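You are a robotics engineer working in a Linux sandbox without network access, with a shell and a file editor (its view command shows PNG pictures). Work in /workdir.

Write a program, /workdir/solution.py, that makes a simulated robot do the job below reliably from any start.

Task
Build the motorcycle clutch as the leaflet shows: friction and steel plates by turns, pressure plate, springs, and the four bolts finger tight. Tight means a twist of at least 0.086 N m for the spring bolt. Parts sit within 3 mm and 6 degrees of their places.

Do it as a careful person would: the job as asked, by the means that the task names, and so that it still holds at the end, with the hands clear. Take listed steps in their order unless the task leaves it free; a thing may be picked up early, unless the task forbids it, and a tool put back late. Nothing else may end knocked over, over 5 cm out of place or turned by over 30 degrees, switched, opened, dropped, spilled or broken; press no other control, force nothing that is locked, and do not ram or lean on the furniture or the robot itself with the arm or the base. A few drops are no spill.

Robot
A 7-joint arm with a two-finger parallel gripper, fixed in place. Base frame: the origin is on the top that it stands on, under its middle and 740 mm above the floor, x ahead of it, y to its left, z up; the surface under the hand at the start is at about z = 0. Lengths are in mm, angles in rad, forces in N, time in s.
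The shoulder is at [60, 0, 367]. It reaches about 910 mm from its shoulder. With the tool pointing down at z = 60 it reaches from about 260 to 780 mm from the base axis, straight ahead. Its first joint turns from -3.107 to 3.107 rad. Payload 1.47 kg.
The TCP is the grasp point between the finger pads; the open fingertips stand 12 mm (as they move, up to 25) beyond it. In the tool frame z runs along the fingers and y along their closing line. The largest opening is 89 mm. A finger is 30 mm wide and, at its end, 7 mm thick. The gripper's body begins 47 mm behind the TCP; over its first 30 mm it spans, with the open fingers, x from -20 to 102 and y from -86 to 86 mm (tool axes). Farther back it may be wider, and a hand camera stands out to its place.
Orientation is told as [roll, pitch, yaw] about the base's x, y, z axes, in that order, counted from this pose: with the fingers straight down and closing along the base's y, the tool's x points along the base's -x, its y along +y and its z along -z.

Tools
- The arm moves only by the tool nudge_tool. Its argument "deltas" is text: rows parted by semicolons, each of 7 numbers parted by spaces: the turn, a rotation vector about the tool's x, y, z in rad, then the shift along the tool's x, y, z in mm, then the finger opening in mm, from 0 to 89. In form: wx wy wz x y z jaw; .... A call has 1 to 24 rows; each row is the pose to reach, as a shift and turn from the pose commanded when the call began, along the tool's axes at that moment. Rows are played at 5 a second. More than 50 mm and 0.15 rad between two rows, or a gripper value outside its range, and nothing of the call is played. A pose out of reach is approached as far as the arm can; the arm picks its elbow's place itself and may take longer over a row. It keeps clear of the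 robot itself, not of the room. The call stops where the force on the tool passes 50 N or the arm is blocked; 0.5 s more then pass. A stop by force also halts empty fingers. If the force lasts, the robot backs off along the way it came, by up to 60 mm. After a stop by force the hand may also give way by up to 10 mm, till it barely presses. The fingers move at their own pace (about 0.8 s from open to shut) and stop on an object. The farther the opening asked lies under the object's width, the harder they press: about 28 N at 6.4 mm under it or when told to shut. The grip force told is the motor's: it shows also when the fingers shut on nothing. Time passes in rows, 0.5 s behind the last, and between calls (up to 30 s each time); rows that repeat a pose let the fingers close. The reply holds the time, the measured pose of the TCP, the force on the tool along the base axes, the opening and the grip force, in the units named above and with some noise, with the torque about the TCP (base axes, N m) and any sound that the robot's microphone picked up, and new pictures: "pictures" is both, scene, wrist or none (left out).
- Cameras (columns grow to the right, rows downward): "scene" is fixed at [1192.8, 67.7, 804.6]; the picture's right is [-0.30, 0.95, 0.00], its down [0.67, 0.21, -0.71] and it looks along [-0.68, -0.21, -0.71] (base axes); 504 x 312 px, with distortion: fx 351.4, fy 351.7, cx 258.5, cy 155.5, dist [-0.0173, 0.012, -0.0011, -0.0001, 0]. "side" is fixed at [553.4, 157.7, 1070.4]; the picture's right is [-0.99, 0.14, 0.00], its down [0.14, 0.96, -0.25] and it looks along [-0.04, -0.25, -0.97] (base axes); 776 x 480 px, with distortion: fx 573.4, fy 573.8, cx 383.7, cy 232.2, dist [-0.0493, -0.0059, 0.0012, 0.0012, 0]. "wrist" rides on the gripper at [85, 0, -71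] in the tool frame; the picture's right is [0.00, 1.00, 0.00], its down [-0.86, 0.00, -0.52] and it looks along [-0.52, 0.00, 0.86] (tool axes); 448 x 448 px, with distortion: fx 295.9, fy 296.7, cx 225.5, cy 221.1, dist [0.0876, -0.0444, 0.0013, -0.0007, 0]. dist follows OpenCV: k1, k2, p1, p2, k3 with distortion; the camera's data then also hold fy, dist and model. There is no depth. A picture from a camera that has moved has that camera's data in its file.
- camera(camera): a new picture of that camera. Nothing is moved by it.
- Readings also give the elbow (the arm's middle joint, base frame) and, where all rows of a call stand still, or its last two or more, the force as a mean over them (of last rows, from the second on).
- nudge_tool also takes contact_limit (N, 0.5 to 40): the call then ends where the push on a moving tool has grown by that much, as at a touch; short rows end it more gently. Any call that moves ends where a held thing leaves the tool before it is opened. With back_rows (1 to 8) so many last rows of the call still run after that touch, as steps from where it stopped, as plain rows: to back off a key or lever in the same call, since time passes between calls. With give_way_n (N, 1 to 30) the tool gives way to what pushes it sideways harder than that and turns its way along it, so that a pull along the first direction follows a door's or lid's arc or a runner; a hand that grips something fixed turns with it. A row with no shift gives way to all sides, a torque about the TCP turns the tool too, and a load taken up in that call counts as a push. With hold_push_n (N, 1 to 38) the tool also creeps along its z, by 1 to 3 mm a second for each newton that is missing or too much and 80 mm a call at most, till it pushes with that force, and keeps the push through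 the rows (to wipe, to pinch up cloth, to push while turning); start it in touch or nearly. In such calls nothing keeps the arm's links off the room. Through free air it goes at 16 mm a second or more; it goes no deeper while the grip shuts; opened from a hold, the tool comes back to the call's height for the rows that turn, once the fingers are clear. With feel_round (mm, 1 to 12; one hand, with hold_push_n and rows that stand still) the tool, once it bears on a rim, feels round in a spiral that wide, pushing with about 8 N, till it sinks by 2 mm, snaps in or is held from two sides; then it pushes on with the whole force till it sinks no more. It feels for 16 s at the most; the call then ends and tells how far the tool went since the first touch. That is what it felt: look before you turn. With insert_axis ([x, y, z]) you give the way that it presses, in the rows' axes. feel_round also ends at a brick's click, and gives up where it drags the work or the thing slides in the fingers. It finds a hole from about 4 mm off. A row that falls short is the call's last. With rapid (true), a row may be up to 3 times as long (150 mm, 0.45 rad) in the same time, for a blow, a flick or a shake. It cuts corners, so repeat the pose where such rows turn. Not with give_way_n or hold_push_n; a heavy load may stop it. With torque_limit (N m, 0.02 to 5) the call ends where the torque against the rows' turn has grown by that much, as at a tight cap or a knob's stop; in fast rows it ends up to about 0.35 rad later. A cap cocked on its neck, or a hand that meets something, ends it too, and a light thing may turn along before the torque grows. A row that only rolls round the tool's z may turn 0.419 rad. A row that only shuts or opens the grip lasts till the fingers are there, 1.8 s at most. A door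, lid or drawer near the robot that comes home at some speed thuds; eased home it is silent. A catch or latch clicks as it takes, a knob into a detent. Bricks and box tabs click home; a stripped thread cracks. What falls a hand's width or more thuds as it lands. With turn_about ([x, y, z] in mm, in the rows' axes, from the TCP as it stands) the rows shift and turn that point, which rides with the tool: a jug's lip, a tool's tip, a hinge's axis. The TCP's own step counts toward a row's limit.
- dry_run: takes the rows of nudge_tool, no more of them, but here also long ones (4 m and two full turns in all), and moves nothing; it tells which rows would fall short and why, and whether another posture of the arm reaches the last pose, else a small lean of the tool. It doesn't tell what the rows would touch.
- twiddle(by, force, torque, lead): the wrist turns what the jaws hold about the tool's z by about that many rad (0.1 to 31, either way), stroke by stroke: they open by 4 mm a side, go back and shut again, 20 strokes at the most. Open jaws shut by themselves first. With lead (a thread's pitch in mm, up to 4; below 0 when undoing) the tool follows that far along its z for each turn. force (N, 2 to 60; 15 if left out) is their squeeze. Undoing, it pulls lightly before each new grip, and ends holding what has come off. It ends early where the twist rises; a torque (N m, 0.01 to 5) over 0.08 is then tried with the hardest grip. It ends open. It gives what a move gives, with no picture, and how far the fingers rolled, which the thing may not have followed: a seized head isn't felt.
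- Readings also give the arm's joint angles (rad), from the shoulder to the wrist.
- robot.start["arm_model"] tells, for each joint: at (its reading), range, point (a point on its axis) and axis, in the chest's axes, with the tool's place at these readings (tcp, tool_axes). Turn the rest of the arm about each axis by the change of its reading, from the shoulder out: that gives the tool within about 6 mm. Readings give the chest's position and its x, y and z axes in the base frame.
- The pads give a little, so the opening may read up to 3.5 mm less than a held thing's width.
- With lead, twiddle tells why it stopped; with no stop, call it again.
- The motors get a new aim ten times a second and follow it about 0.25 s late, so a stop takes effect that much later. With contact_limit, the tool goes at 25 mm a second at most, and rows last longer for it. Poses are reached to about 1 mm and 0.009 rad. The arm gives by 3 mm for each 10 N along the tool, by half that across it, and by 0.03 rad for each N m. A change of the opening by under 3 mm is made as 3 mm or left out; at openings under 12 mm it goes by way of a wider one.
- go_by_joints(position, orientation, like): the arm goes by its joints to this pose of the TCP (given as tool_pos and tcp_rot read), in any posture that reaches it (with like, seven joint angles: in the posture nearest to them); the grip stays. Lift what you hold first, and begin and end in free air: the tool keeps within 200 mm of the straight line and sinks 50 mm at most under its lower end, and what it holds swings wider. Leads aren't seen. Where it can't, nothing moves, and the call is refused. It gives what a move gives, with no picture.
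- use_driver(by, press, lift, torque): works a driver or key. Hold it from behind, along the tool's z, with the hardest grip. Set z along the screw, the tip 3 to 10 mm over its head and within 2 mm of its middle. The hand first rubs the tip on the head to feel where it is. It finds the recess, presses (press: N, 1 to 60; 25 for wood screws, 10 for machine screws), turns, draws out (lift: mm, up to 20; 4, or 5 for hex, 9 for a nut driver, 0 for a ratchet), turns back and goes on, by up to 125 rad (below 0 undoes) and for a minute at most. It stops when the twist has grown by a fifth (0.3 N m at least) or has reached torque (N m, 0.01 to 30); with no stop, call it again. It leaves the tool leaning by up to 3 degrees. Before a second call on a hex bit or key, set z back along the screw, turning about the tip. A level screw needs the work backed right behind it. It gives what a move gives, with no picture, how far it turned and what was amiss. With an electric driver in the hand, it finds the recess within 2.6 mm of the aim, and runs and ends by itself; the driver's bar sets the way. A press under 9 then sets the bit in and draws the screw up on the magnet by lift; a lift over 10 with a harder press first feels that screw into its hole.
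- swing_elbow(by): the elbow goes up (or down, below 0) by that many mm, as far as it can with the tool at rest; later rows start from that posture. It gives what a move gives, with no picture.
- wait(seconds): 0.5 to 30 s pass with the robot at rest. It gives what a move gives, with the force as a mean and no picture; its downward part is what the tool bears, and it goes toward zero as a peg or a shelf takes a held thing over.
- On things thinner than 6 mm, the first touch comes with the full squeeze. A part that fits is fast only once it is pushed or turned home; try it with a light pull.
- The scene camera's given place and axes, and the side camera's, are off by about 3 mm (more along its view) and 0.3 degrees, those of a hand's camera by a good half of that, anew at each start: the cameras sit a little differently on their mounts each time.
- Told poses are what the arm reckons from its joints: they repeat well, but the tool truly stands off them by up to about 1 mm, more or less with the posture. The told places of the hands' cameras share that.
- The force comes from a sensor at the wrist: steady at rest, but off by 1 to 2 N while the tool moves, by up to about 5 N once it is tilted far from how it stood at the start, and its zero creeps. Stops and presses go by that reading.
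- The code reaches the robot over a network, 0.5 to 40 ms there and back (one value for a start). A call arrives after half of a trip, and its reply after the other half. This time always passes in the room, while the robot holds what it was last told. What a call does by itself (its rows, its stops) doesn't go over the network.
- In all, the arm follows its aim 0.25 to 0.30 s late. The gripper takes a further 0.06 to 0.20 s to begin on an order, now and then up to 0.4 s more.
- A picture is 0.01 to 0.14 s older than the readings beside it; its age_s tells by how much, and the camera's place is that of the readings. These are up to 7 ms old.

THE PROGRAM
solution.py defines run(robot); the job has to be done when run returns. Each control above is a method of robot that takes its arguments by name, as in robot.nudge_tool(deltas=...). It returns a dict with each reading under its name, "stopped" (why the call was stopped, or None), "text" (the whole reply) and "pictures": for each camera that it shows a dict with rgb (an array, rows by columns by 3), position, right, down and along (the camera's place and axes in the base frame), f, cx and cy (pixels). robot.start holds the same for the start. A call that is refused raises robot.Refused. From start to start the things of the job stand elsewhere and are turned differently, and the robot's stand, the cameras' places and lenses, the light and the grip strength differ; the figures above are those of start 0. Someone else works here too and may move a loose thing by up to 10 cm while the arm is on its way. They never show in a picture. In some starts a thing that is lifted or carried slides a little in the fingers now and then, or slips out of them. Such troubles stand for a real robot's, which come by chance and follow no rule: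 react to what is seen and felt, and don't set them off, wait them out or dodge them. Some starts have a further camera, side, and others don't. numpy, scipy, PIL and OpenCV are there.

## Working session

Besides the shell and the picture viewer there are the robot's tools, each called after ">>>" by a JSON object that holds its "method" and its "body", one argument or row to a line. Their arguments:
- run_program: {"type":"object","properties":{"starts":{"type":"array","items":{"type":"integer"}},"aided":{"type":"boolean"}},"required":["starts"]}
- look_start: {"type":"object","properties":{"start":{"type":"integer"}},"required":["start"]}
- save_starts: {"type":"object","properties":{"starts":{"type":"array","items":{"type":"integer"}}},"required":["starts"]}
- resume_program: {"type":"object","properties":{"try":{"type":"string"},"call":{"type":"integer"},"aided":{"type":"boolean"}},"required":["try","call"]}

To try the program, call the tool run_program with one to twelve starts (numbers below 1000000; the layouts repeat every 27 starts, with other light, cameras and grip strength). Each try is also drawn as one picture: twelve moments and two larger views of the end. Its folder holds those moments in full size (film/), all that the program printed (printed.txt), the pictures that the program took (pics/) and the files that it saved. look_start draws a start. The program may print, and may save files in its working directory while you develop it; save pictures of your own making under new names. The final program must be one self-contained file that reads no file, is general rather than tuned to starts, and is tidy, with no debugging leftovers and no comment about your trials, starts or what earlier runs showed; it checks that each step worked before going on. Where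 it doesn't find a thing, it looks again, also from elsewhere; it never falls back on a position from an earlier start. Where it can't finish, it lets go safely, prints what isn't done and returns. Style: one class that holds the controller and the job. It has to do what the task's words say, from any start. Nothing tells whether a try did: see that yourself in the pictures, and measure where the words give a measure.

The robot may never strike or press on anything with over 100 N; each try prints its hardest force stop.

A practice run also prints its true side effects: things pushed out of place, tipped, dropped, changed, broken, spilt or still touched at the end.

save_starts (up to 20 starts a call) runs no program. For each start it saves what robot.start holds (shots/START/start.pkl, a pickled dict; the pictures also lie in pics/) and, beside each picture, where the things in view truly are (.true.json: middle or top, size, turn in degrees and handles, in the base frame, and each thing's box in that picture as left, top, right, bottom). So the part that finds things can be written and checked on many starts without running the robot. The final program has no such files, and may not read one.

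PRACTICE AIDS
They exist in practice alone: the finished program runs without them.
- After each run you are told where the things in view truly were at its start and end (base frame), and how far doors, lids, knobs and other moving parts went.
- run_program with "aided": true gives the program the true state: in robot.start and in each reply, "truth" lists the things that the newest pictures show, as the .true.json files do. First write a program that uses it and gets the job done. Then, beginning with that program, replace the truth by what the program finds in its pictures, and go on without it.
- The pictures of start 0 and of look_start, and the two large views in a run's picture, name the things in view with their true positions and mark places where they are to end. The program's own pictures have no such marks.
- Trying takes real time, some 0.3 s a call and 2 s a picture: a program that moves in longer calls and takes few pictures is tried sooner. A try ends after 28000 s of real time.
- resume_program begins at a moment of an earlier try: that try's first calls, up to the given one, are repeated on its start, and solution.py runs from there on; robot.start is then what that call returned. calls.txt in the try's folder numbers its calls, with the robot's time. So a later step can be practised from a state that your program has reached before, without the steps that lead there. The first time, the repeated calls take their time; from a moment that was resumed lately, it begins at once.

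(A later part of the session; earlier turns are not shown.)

View /workdir/v/m.png

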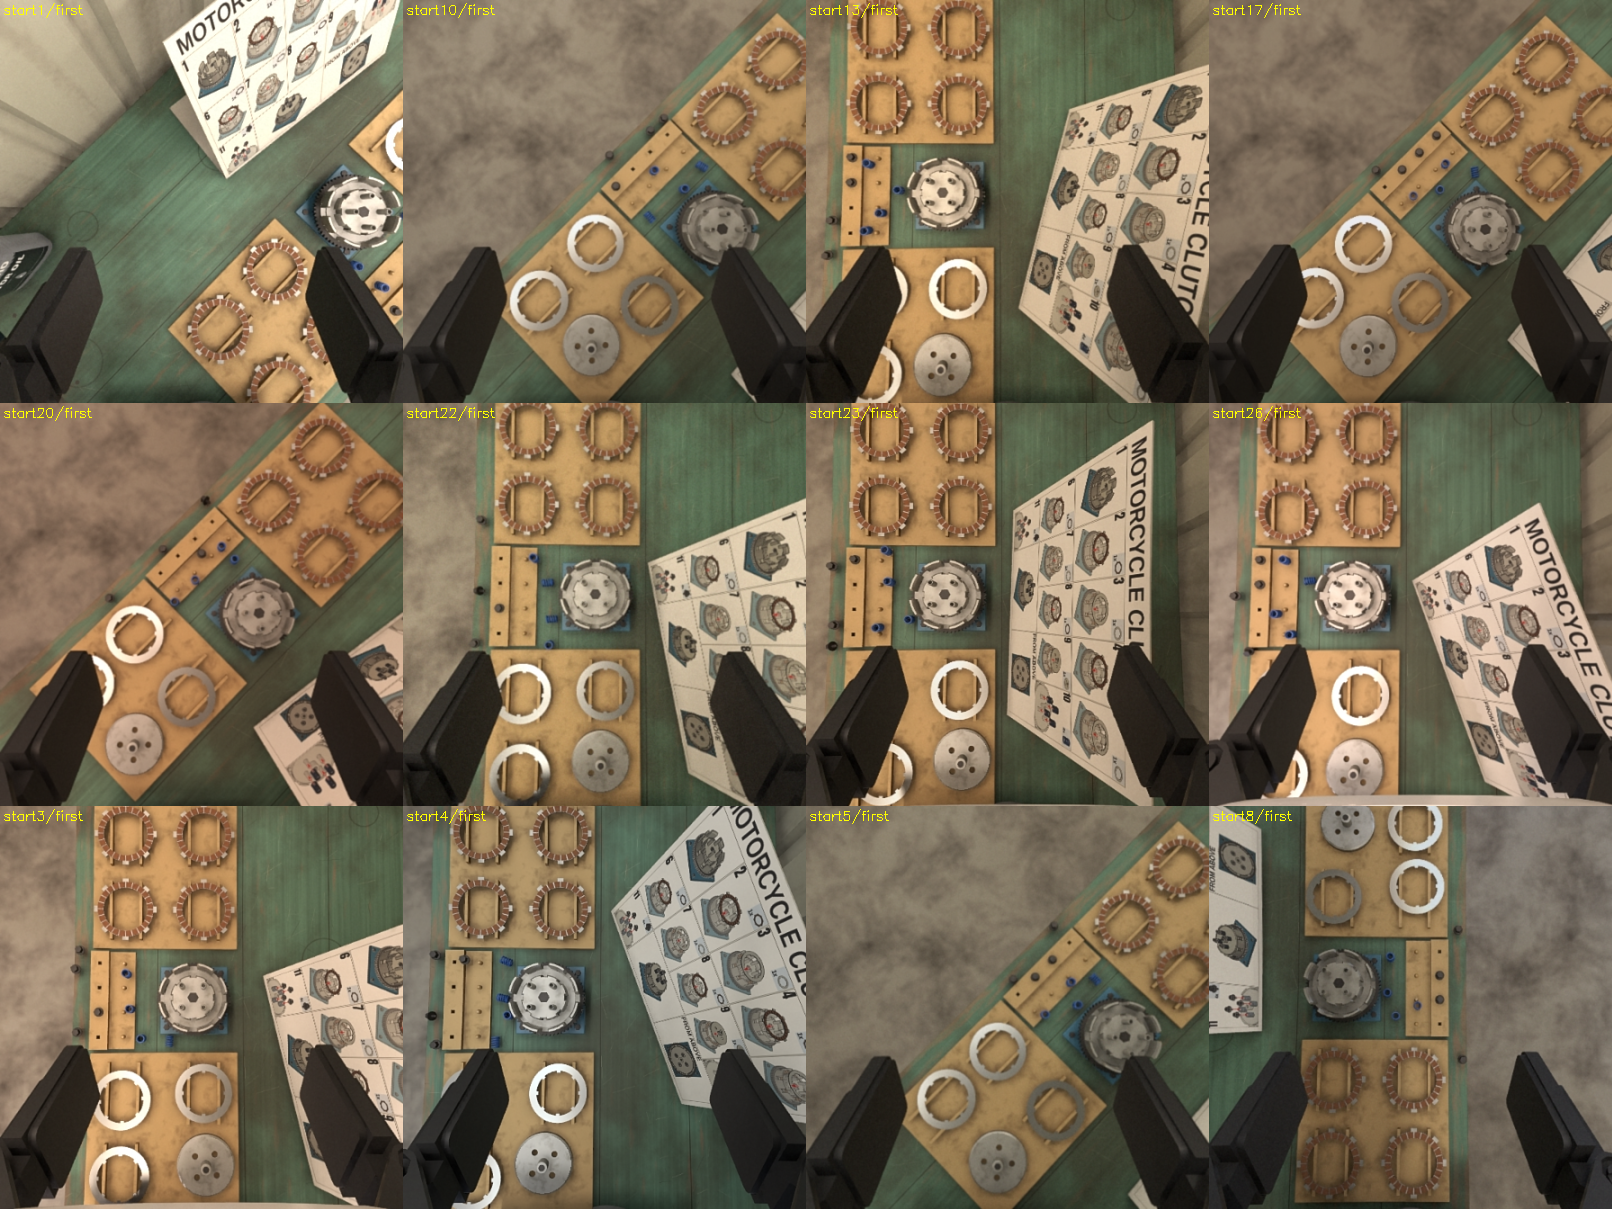

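View /workdir/v/m2.png

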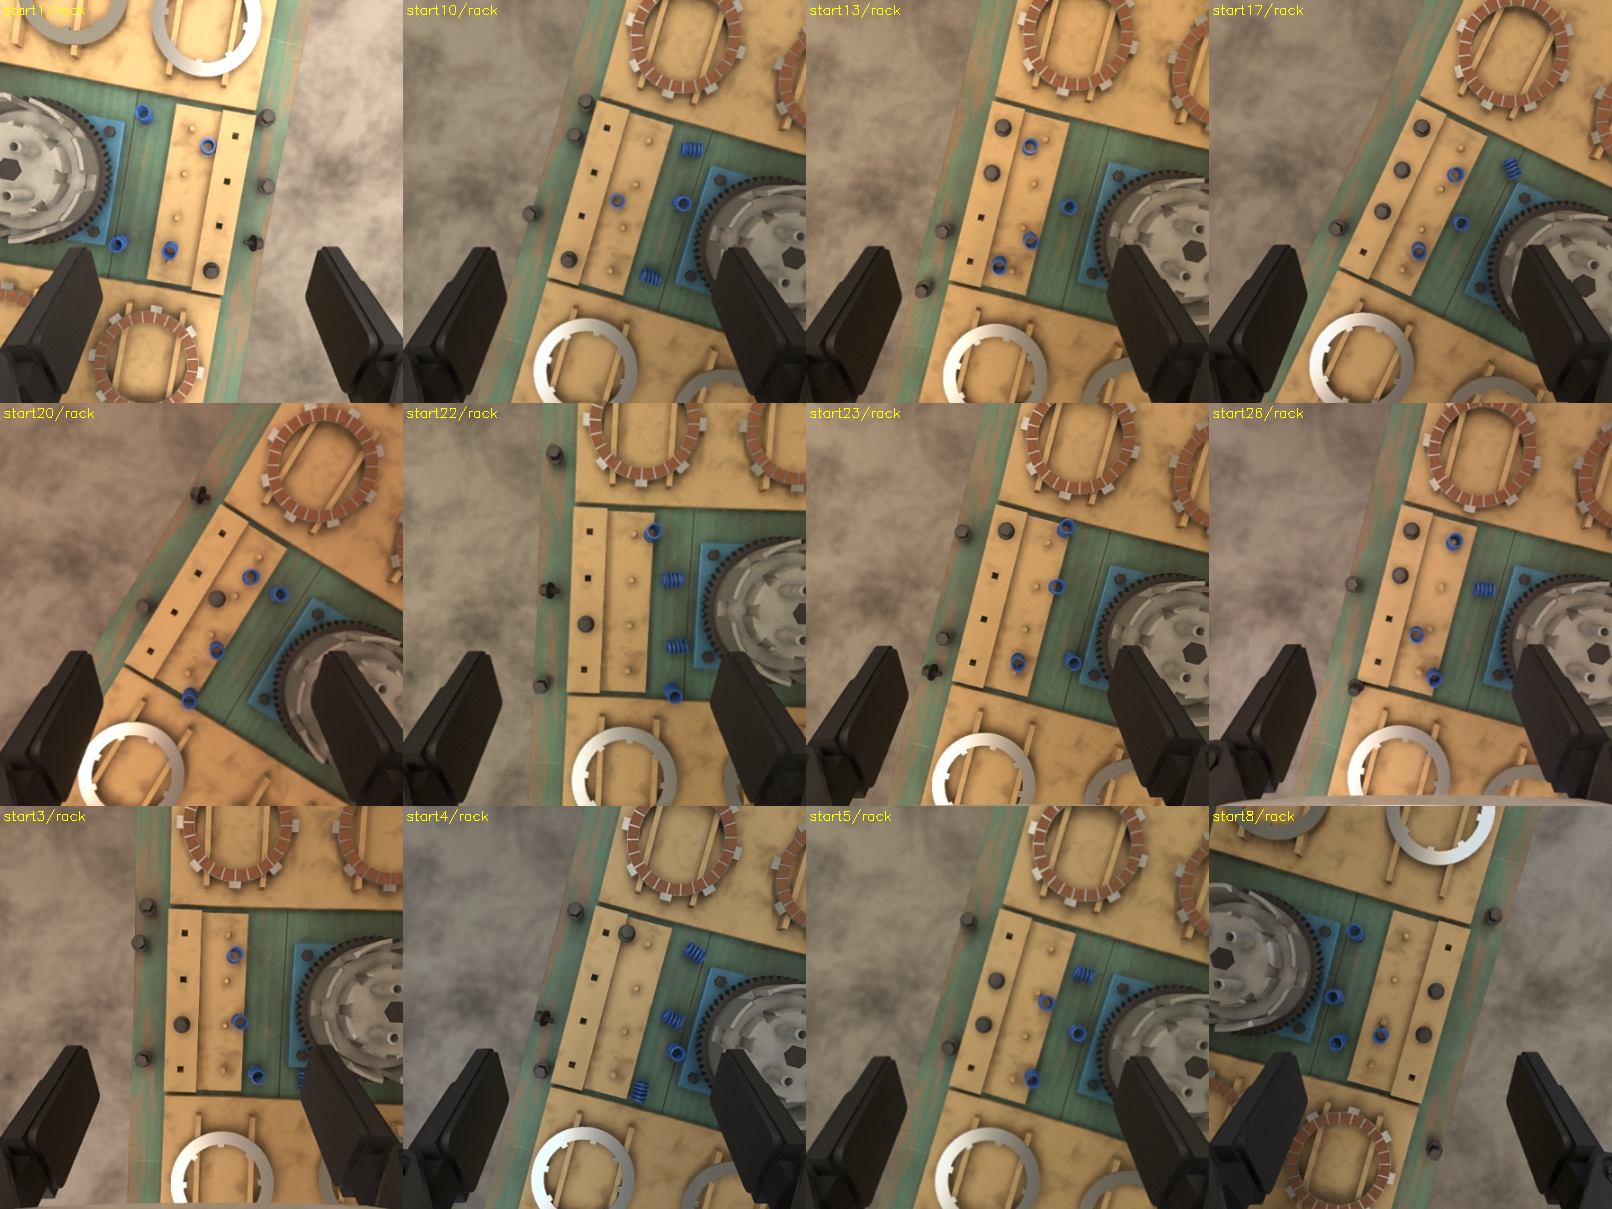

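```bash
cd /workdir; ls; ls dev runs | head -80; cat dev/base.py dev/cam.py dev/vis0.py
```

```text
dev
pics
runs
shots
solution.py
start0
v
dev:
base.py
cal3.npy
cam.py
e1.py
e2.py
e3.py
e4.py
e5.py
e6.py
e7.py
fitb.py
mont.py
pk.py
vis0.py

runs:
003_start3
004_start3
005_start3
006_start3
007_start3
008_start3
009_start1
009_start10
009_start13
009_start17
009_start20
009_start22
009_start23
009_start26
009_start3
009_start4
009_start5
009_start8
import numpy as np, cv2, pickle, os, time
from scipy.spatial.transform import Rotation as Rot

R0 = np.diag([-1.0, 1.0, -1.0])
CAM = np.array([85.0, 0, -71.0])

def rz(a): return Rot.from_rotvec([0, 0, a]).as_matrix()
def ry(a): return Rot.from_rotvec([0, a, 0]).as_matrix()
def rx(a): return Rot.from_rotvec([a, 0, 0]).as_matrix()
def rpy2R(r): return Rot.from_euler('xyz', r).as_matrix() @ R0
def R2rpy(R): return Rot.from_matrix(R @ R0.T).as_euler('xyz')

class Base:
    def __init__(self, robot):
        self.r = robot
        self.take(robot.start)
        self.jaw = float(np.clip(robot.start['gripper_width'], 0, 89))
        self.n = 0
        self.cp, self.cR = self.p.copy(), self.R.copy()
    def take(self, d):
        self.d = d
        self.p = np.array(d['tool_pos'], float)
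        self.R = rpy2R(d['tcp_rot'])
        return d
    def rows(self, p, R, jaw=None, step=45, astep=0.14):
        jaw = self.jaw if jaw is None else jaw
        dp = self.cR.T @ (np.array(p, float) - self.cp)
        w = Rot.from_matrix(self.cR.T @ R).as_rotvec()
        n = int(max(1, np.ceil(np.linalg.norm(dp) / step), np.ceil(np.linalg.norm(w) / astep)))
        return [list(w * k / n) + list(dp * k / n) + [jaw] for k in range(1, n + 1)]
    def fmt(self, rows): return '; '.join(' '.join('%.4f' % v for v in r) for r in rows)
    def move(self, p, R=None, jaw=None, step=45, astep=0.14, hold=0, **kw):
        R = self.cR if R is None else R
        if jaw is not None: self.jaw = jaw
        while True:
            rows = self.rows(p, R, None, step, astep)
            more = len(rows) + hold > 24
            rows = rows[:20] if more else rows + [rows[-1]] * hold
            d = self.take(self.r.nudge_tool(deltas=self.fmt(rows), **kw))
            self.cp = self.cp + self.cR @ np.array(rows[-1][3:6]); self.cR = self.cR @ Rot.from_rotvec(rows[-1][:3]).as_matrix()
            if d['stopped'] or np.linalg.norm(self.cp - self.p) > 2: self.cp, self.cR = self.p.copy(), self.R.copy()
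            if d['stopped'] or not more: break
        return d
    def show(self, tag=''):
        d = self.d
        print(tag, 't', d['t'], 'p', d['tool_pos'], 'r', d['tcp_rot'], 'F', d['contact_force'], 'T', d['torque'], 'w', d['gripper_width'], 'g', d['grip_force'], 'q', d['joint angles'], 'stop', d['stopped'])
    def snap(self, tag, cam='wrist'):
        d = self.r.camera(camera=cam)
        pic = d['pictures'][cam]
        pickle.dump(dict(pic=pic, p=self.p, R=self.R, truth=d.get('truth')), open(f'{tag}.pkl', 'wb'))
        cv2.imwrite(f'{tag}.png', pic['rgb'][:, :, ::-1])
        return pic
    def view_pose(self, target, dist, yaw, lean):
        """camera looks at target from dist; tool leaned about its y"""
        R = rz(yaw) @ ry(lean) @ R0
        along = R @ np.array([-0.519, 0, 0.855])
        return np.array(target, float) - along * dist - R @ CAM, R

class Kin:
    def __init__(s, start):
        m = start['arm_model']
        s.at = np.array(m['at']); s.rng = np.array(m['range'])
        o = np.array(start['chest position'], float)
        s.pt = np.array(m['point']) + o
        s.ax = np.array(m['axis']); s.ax /= np.linalg.norm(s.ax, axis=1, keepdims=True)
        s.p0 = np.array(m['tcp']) + o
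        u, _, v = np.linalg.svd(np.array(m['tool_axes']).T); s.R0 = u @ v
    def fk(s, q):
        R = np.eye(3); t = np.zeros(3); pts = []; axs = []
        Rs = Rot.from_rotvec(s.ax * (np.array(q) - s.at)[:, None]).as_matrix()
        for i in range(7):
            pts.append(R @ s.pt[i] + t); axs.append(R @ s.ax[i])
            t = t + R @ (s.pt[i] - Rs[i] @ s.pt[i]); R = R @ Rs[i]
        return R @ s.p0 + t, R @ s.R0, np.array(pts), np.array(axs)
    def ik(s, p, R):
        p = np.array(p, float)
        az = np.arctan2(p[1], p[0] - 60)
        yaw = np.arctan2(-R[1, 0], -R[0, 0])
        q = np.array([az, 0.4, 0, 2.0, 0, 0.74, (az - yaw) % (2 * np.pi) - np.pi])
        lo, hi = s.rng[:, 0] + 0.06, s.rng[:, 1] - 0.06
        lo[3] = 0.42
        q = np.clip(q, lo, hi)
        for it in range(150):
            a, B, pts, axs = s.fk(q)
            e = np.r_[(p - a) / 300, Rot.from_matrix(R @ B.T).as_rotvec()]
            J = np.vstack([np.cross(axs, a - pts).T / 300, axs.T])
            w = np.array([0, 0, 1, 0, 1, 0, 0]) * (3e-3 if it < 60 else 1e-6)
            free = np.ones(7, bool)
            for _ in range(2):
                Jf = J * free
                dq = np.linalg.solve(Jf.T @ Jf + np.diag(w + 2e-3), Jf.T @ e - w * q * free)
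                free &= ~((q + dq < lo) & (q <= lo + 1e-9) | (q + dq > hi) & (q >= hi - 1e-9))
            q = np.clip(q + dq * min(1, 0.3 / (np.abs(dq).max() + 1e-12)), lo, hi)
        return q, np.linalg.norm(e) * 300

def jump(b, p, R):
    q, e = b.kin.ik(p, R)
    d = b.take(b.r.go_by_joints(position=[float(v) for v in p], orientation=[float(v) for v in R2rpy(R)], like=[float(v) for v in q]))
    b.cp, b.cR = np.array(p, float), R
    print('  ik', q.round(2), round(e, 1))
    return d
def tool(yaw, lean=0, roll=0): return rz(yaw) @ ry(lean) @ rx(roll) @ R0
import numpy as np, cv2, pickle
class Cam:
    def __init__(s, pic):
        s.pic=pic; s.rgb=pic['rgb']; s.c=np.array(pic['position'],float)
        M=np.array([pic['right'],pic['down'],pic['along']],float)
        u,_,v=np.linalg.svd(M); s.M=u@v
        s.K=np.array([[pic['f'],0,pic['cx']],[0,pic.get('fy',pic['f']),pic['cy']],[0,0,1.]])
        s.dist=np.array(pic.get('dist',np.zeros(5)),float)
    def proj(s,P):
        q=(np.asarray(P,float)-s.c)@s.M.T
        x=q[...,0]/q[...,2]; y=q[...,1]/q[...,2]; r2=x*x+y*y
        k1,k2,p1,p2,k3=s.dist
        g=1+r2*(k1+r2*(k2+r2*k3))
        xd=x*g+2*p1*x*y+p2*(r2+2*x*x); yd=y*g+p1*(r2+2*y*y)+2*p2*x*y
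        return np.stack([s.K[0,0]*xd+s.K[0,2],s.K[1,1]*yd+s.K[1,2]],-1)
    def ray(s,uv):
        n=cv2.undistortPoints(np.array(uv,float).reshape(-1,1,2),s.K,s.dist).reshape(-1,2)
        d=np.c_[n,np.ones(len(n))]@s.M
        return d/np.linalg.norm(d,axis=1,keepdims=True)
    def onz(s,uv,z):
        d=s.ray(uv); return s.c+d*((z-s.c[2])/d[:,2:3])
    def ortho(s,c,half,z,res=0.25):
        g=np.arange(-half,half,res)+res/2
        X,Y=np.meshgrid(c[0]+g,c[1]-g)
        uv=s.proj(np.stack([X,Y,np.full_like(X,z)],-1)).astype(np.float32)
        return cv2.remap(s.rgb,uv[...,0],uv[...,1],cv2.INTER_CUBIC)
def load(f): return Cam(pickle.load(open(f,'rb'))['pic'])
def tri(obs):
    A=np.zeros((3,3)); b=np.zeros(3)
    for c,uv in obs:
        d=c.ray([uv])[0]; P=np.eye(3)-np.outer(d,d); A+=P; b+=P@c.c
    X=np.linalg.solve(A,b)
    return X,[np.linalg.norm(c.proj(X)-uv).round(1) for c,uv in obs]
import numpy as np, cv2, pickle
from types import SimpleNamespace as NS
from scipy.spatial.transform import Rotation
from scipy.optimize import least_squares
def turn(w): return Rotation.from_rotvec(w).as_matrix()
def make_view(pic):
    u,_,v=np.linalg.svd(np.array([pic['right'],pic['down'],pic['along']],float))
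    img=cv2.GaussianBlur(pic['rgb'].astype(np.float32),(0,0),0.7)
    return NS(img=img,rgb=pic['rgb'],c0=np.array(pic['position'],float),M0=u@v,c=np.array(pic['position'],float),M=u@v,
      K=np.array([[pic['f'],0,pic['cx']],[0,pic.get('fy',pic['f']),pic['cy']],[0,0,1.]]),dist=np.array(pic.get('dist',np.zeros(5)),float))
def mount(v,e):
    v.c=v.c0+v.M0.T@e[:3]; v.M=turn(e[3:])@v.M0
def project(s,P):
    q=(np.asarray(P,float)-s.c)@s.M.T
    x=q[...,0]/q[...,2]; y=q[...,1]/q[...,2]; r2=x*x+y*y
    k1,k2,p1,p2,k3=s.dist
    g=1+r2*(k1+r2*(k2+r2*k3))
    xd=x*g+2*p1*x*y+p2*(r2+2*x*x); yd=y*g+p1*(r2+2*y*y)+2*p2*x*y
    return np.stack([s.K[0,0]*xd+s.K[0,2],s.K[1,1]*yd+s.K[1,2]],-1)
def sample(img,uv):
    uv=uv.astype(np.float32)
    return cv2.remap(img,uv[...,0],uv[...,1],cv2.INTER_LINEAR,borderMode=cv2.BORDER_REPLICATE)
def find_edges(v,P,T,reach):
    uv=project(v,P); t=project(v,P+0.2*T)-uv; t/=np.linalg.norm(t,axis=1,keepdims=True); n=t[:,::-1]*[1,-1]
    s=np.arange(-reach-1,reach+1.01,0.5)
    prof=sum(sample(v.img,uv[:,None]+n[:,None]*s[None,:,None]+k*t[:,None]) for k in (-1,0,1))/3
    g=np.linalg.norm(prof[:,2:]-prof[:,:-2],axis=2); s=s[1:-1]
    peak=(g[:,1:-1]>=g[:,:-2])&(g[:,1:-1]>g[:,2:])
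    k=np.argmax(peak*g[:,1:-1]*np.exp(-0.5*(s[1:-1]/reach*1.3)**2),axis=1)+1; i=np.arange(len(P))
    a,b,c=g[i,k-1],g[i,k],g[i,k+1]
    off=s[k]+0.25*(a-c)/np.minimum(a-2*b+c,-1e-6)
    w=peak[i,k-1]*np.clip((b-3)/12,0,1)
    return uv+n*np.clip(off,-reach,reach)[:,None],n,w
def arc(r,z,a0,a1,n,c=(0,0)):
    a=a0+(a1-a0)*(np.arange(n)+.5)/n
    return np.c_[c[0]+r*np.cos(a),c[1]+r*np.sin(a),np.full(n,z),-np.sin(a),np.cos(a),np.zeros(n)]
def line(a,b,n):
    a,b=np.array(a,float),np.array(b,float); s=(np.arange(n)+.5)/n
    return np.c_[a+s[:,None]*(b-a),np.tile((b-a)/np.linalg.norm(b-a),(n,1))]
def around(E,n,first=0):
    return np.vstack([(E.reshape(-1,2,3)@turn([0,0,first+2*np.pi*k/n]).T).reshape(-1,6) for k in range(n)])
```

```bash
cd /workdir; cat dev/fitb.py dev/e7.py dev/pk.py; cat shots/3/pics/000_side.true.json | head -60
```

```text
import sys; sys.path.insert(0,'dev')
from vis0 import *
np.set_printoptions(precision=2,suppress=True,linewidth=150)
V=[make_view(pickle.load(open(f'runs/004_start3/b{i}.pkl','rb'))['pic']) for i in range(10)]
names='Ro Ri zw gap rp zp rin rout nut zn rh zh rg blue zb'.split()
d0=np.array([64.5,61.5,75.5,9.7,27,96,3.5,4.8,11,70.3,41,70,39,70,7])
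def model(d):
    Ro,Ri,zw,gap,rp,zp,rin,rout,nut,zn,rh,zh,rg,blue,zb=d
    E=[around(np.vstack([arc(Ro,zw,.19,np.pi/4-.19,7),arc(Ri,zw,.19,np.pi/4-.19,7),line([61.5,gap,zw],[63.5,gap,zw],1),line([61.5,-gap,zw],[63.5,-gap,zw],1)]),8),
       around(np.vstack([arc(rin,zp,0,2*np.pi,10,(rp,0)),arc(rout,zp,0,2*np.pi,10,(rp,0))]),4,np.pi/4),
       around(line([nut*.866,-nut*.4,zn],[nut*.866,nut*.4,zn],4),6),
       around(np.vstack([arc(rh,zh,.2,np.pi/4-.2,4),line([rg,-3,zh],[rg,3,zh],2)]),8),
       around(np.vstack([line([blue,45,zb],[blue,66,zb],4),line([blue,-66,zb],[blue,-45,zb],4)]),4)]
    return np.vstack(E), np.concatenate([np.full(len(e),i) for i,e in enumerate(E)])
x=np.r_[510.1,16.8,0,np.zeros(6),d0]
def world(x):
    E,g=model(x[9:]); R=turn([0,0,x[2]])
    return E[:,:3]@R.T+[x[0],x[1],0],E[:,3:]@R.T,g
# init by the nut
obs=[]
for v in V:
    uv=project(v,[510.1,16.8,70]); g=v.img.mean(2); m=(g<0.62*np.median(g[int(uv[1])-40:int(uv[1])+40,int(uv[0])-40:int(uv[0])+40])).astype(np.uint8)
    m=cv2.morphologyEx(m,cv2.MORPH_OPEN,np.ones((9,9)))
    n,l,st,c=cv2.connectedComponentsWithStats(m); k=np.argmin(np.linalg.norm(c[1:]-uv,axis=1))+1; obs.append(c[k])
def f(e):
    r=[]
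    for v,o in zip(V,obs): mount(v,np.r_[e[:2],0,0,0,0]); r+=list(project(v,[e[2],e[3],70.3])-o)
    return r
s=least_squares(f,[0,0,510,17],loss='cauchy'); print(s.x,s.fun); x[3:5]=s.x[:2]; x[:2]=s.x[2:]
for reach in (3,3,2,2,1.5,1.5,1.5):
    P,T,g=world(x); O=[]
    for v in V:
        mount(v,x[3:9]); q,n,w=find_edges(v,P,T,reach)
        w=w*((g!=4)|(((P-[510,17,0])[:,:2]@(v.c-[510,17,0])[:2])>4500))*~((q[:,1]>262)&(abs(q[:,0]-223)>110))
        O.append((q,n,w))
    def f(x):
        P=world(x)[0]; r=[]
        for v,(q,n,w) in zip(V,O): mount(v,x[3:9]); r.append(w*((project(v,P)-q)*n).sum(1))
        return np.concatenate(r+[x[3:6]/4,x[6:9]/0.004,(x[9:]-d0)/3])
    s=least_squares(f,x,loss='cauchy',f_scale=0.6,x_scale='jac'); x=s.x
    print(x[:2],np.degrees(x[2]),x[3:6],np.degrees(x[6:9]),np.median(abs(s.fun)))
print(dict(zip(names,x[9:].round(2).tolist())))
P,T,g=world(x); ims=[]
for v,(q,n,w) in zip(V,O):
    mount(v,x[3:9]); r=((project(v,P)-q)*n).sum(1); k=(w>.5)&(abs(r)<1)
    print('shift px',np.linalg.lstsq(n[k],r[k],rcond=None)[0],[round(float(np.mean(k[g==i])),2) for i in range(5)])
    im=cv2.resize(v.rgb,None,fx=3,fy=3,interpolation=cv2.INTER_CUBIC)
    for u in project(v,P): cv2.circle(im,tuple(np.round((u+.5)*3-.5).astype(int)),1,(255,0,0),-1)
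    ims.append(im[250:1100,250:1100])
cv2.imwrite('v/m.png',np.hstack([ims[0],ims[2]])[:,:,::-1]); np.save('dev/cal3.npy',x[3:9])
def run(robot):
    b = Base(robot); b.kin = Kin(robot.start)
    pi=np.pi
    import json,glob
    here=os.getcwd(); s=int(here.split('start')[-1])%27
    T={}
    for c in ['scene','side','wrist']:
        for t in json.load(open(f'/workdir/shots/{s}/pics/000_{c}.true.json'))['things']: T[(t['name'],tuple(t['centre']))]=t
    T=list(T.values())
    F=[t for t in T if t['name'][0]=='f']
    a=np.radians(np.median([round(t['yaw']/45)*45%360 for t in F]))+pi
    u=np.array([np.cos(a),np.sin(a),0]); v=np.array([-u[1],u[0],0])
    if s in (1,8): pass
    Fc=np.array([np.median([np.dot(t['centre'],d) for t in F]) for d in (u,v)])
    B=(Fc[0]-262.5)*u+(Fc[1]-60)*v
    print('B',B,np.degrees(a))
    def snap(tag):
        d=robot.camera(camera='wrist'); pic=d['pictures']['wrist']
        pickle.dump(dict(pic=pic,p=b.p,R=b.R,jaw=b.d['gripper_width'],truth=d.get('truth'),B=B,a=a,q=b.d['joint angles']),open(f'{tag}.pkl','wb'))
    def go(p,R,tag):
        jump(b,p,R); b.move(p,R); snap(tag)
    az=np.arctan2(B[1],B[0]-60)
    def cam_at(c,yaw,lean):
        R=tool(yaw,lean); return np.array(c)-R@CAM,R
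    go(*cam_at([470,0,560],pi,0.6),'first')
    for k,(y,dist,lean) in enumerate([(0,270,0.5),(-pi/2,200,0.15),(0,180,0.1),(pi/2,200,0.15),(pi*.8,250,0.0),(-pi*.8,220,0.0)]):
        go(*b.view_pose(B+[0,0,60],dist,az+pi+y,lean),f'cal{k}')
    p,R=b.view_pose(B+v*170+[0,0,10],300,az+pi,0.5); go(p,R,'rack')
    for jaw in (50,24,0,89): b.move(p,R,jaw=jaw,hold=4); snap(f'jaw{jaw}')
    for k,uu in enumerate((-230,230)):
        c=B+u*uu+v*80; r=np.hypot(*c[:2])
        go(*b.view_pose(c,420,np.arctan2(c[1],c[0]-60)+pi,0.35 if r<500 else 0.65),f'board{k}')
    small=[t for t in T if t['name'] in('clutch spring','spring bolt')]
    for k,t in enumerate(small):
        if not t['tilt'] and k%3: continue
        c=np.array(t['centre']); a0=np.arctan2(c[1],c[0]-60)
        for j,y in enumerate((-.9,.9)):
            go(*b.view_pose(c,200,a0+pi+y,0.0),f'small{k}_{j}')
import sys, cv2, numpy as np, pickle
out, cols, sc = sys.argv[1], int(sys.argv[2]), float(sys.argv[3])
ims=[]
for f in sys.argv[4:]:
    crop=None
    if '@' in f:
        f,c=f.split('@'); crop=list(map(int,c.split(',')))
    im=pickle.load(open(f,'rb'))['pic']['rgb'][:,:,::-1] if f.endswith('pkl') else cv2.imread(f)
    if crop: im=im[crop[1]:crop[3],crop[0]:crop[2]]
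    im=cv2.resize(im,None,fx=sc,fy=sc,interpolation=cv2.INTER_CUBIC if sc>1 else cv2.INTER_AREA)
    cv2.putText(im,'/'.join(f.split('/')[-2:])[4:-4],(3,14),0,0.45,(0,255,255),1)
    ims.append(im)
H=max(i.shape[0] for i in ims); W=max(i.shape[1] for i in ims)
ims=[cv2.copyMakeBorder(i,0,H-i.shape[0],0,W-i.shape[1],0) for i in ims]
while len(ims)%cols: ims.append(ims[0]*0)
cv2.imwrite(out,np.vstack([np.hstack(ims[i:i+cols]) for i in range(0,len(ims),cols)]))
{"time_s": 0.0, "things": [{"name": "friction plate", "centre": [695.0, 157.0, 18.0], "size": [126.0, 126.0, 3.0], "yaw": 180.0, "tilt": 0, "foot_top_z": [16.0, 19.0], "box": [253, 184, 313, 243]}, {"name": "steel plate", "centre": [313.0, 158.0, 17.0], "size": [113.0, 113.0, 2.0], "yaw": -176.0, "tilt": 0, "foot_top_z": [16.0, 18.0]}, {"name": "friction plate", "centre": [695.0, -3.0, 18.0], "size": [126.0, 126.0, 3.0], "yaw": 180.0, "tilt": 0, "foot_top_z": [16.0, 19.0], "box": [275, 115, 334, 171]}, {"name": "steel plate", "centre": [325.0, -3.0, 17.0], "size": [113.0, 113.0, 2.0], "yaw": 180.0, "tilt": 0, "foot_top_z": [16.0, 18.0], "box": [448, 157, 502, 206]}, {"name": "friction plate", "centre": [850.0, 157.0, 18.0], "size": [126.0, 126.0, 3.0], "yaw": 180.0, "tilt": 0, "foot_top_z": [16.0, 19.0], "box": [182, 168, 242, 225]}, {"name": "steel plate", "centre": [170.0, 157.0, 17.0], "size": [113.0, 113.0, 2.0], "yaw": 180.0, "tilt": 0, "foot_top_z": [16.0, 18.0], "box": [522, 246, 561, 292]}, {"name": "friction plate", "centre": [850.0, -3.0, 18.0], "size": [126.0, 126.0, 3.0], "yaw": 180.0, "tilt": 0, "foot_top_z": [16.0, 19.0], "box": [206, 100, 264, 154]}, {"name": "pressure plate", "centre": [189.0, -8.0, 18.0], "size": [112.0, 112.0, 23.0], "yaw": -174.0, "tilt": 0, "foot_top_z": [6.0, 29.0], "box": [514,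 193, 567, 223]}, {"name": "clutch spring", "centre": [563.0, 154.0, 17.0], "size": [17.0, 17.0, 22.0], "yaw": -59.0, "tilt": 0, "foot_top_z": [6.0, 28.0], "box": [342, 222, 350, 232]}, {"name": "clutch spring", "centre": [491.0, 145.0, 17.0], "size": [17.0, 17.0, 22.0], "yaw": -93.0, "tilt": 0, "foot_top_z": [6.0, 28.0], "box": [377, 226, 385, 237]}, {"name": "clutch spring", "centre": [432.0, 123.0, 11.0], "size": [17.0, 17.0, 22.0], "yaw": 49.0, "tilt": 0, "foot_top_z": [0.0, 22.0], "box": [408, 224, 416, 234]}, {"name": "clutch spring", "centre": [426.0, 67.0, 8.0], "size": [17.0, 17.0, 22.0], "yaw": -92.0, "tilt": 90, "foot_top_z": [-3.0, 19.0], "box": [416, 199, 427, 209]}, {"name": "spring bolt", "centre": [573.0, 257.0, 11.0], "size": [19.0, 19.0, 22.0], "yaw": 99.0, "tilt": 0, "foot_top_z": [0.0, 22.0], "box": [324, 270, 333, 280]}, {"name": "spring bolt", "centre": [612.0, 249.0, 11.0], "size": [19.0, 19.0, 22.0], "yaw": 59.0, "tilt": 0, "foot_top_z": [0.0, 22.0], "box": [305, 262, 315, 272]}, {"name": "spring bolt", "centre": [485.0, 209.0, 14.0], "size": [19.0, 19.0, 22.0], "yaw": 180.0, "tilt": 0, "foot_top_z": [3.0, 25.0], "box": [372, 257, 381, 267]}, {"name": "spring bolt", "centre": [445.0, 251.0, 11.0], "size": [19.0, 19.0, 22.0], "yaw": 50.0, "tilt": 0, "foot_top_z": [0.0, 22.0], "box": [386, 282, 396, 292]}]}
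```

```bash
cd /workdir; python3 dev/pk.py v/m.png 4 0.9 runs/009_start{1,3,4,5,8,10,13,17,20,22,23,26}/first.pkl; python3 dev/pk.py v/m2.png 4 0.9 runs/009_start4/{cal0,cal1,cal2,cal3,cal4,cal5,rack,board0,board1,jaw24,jaw0,jaw50}.pkl
```

```text
(no output)
```

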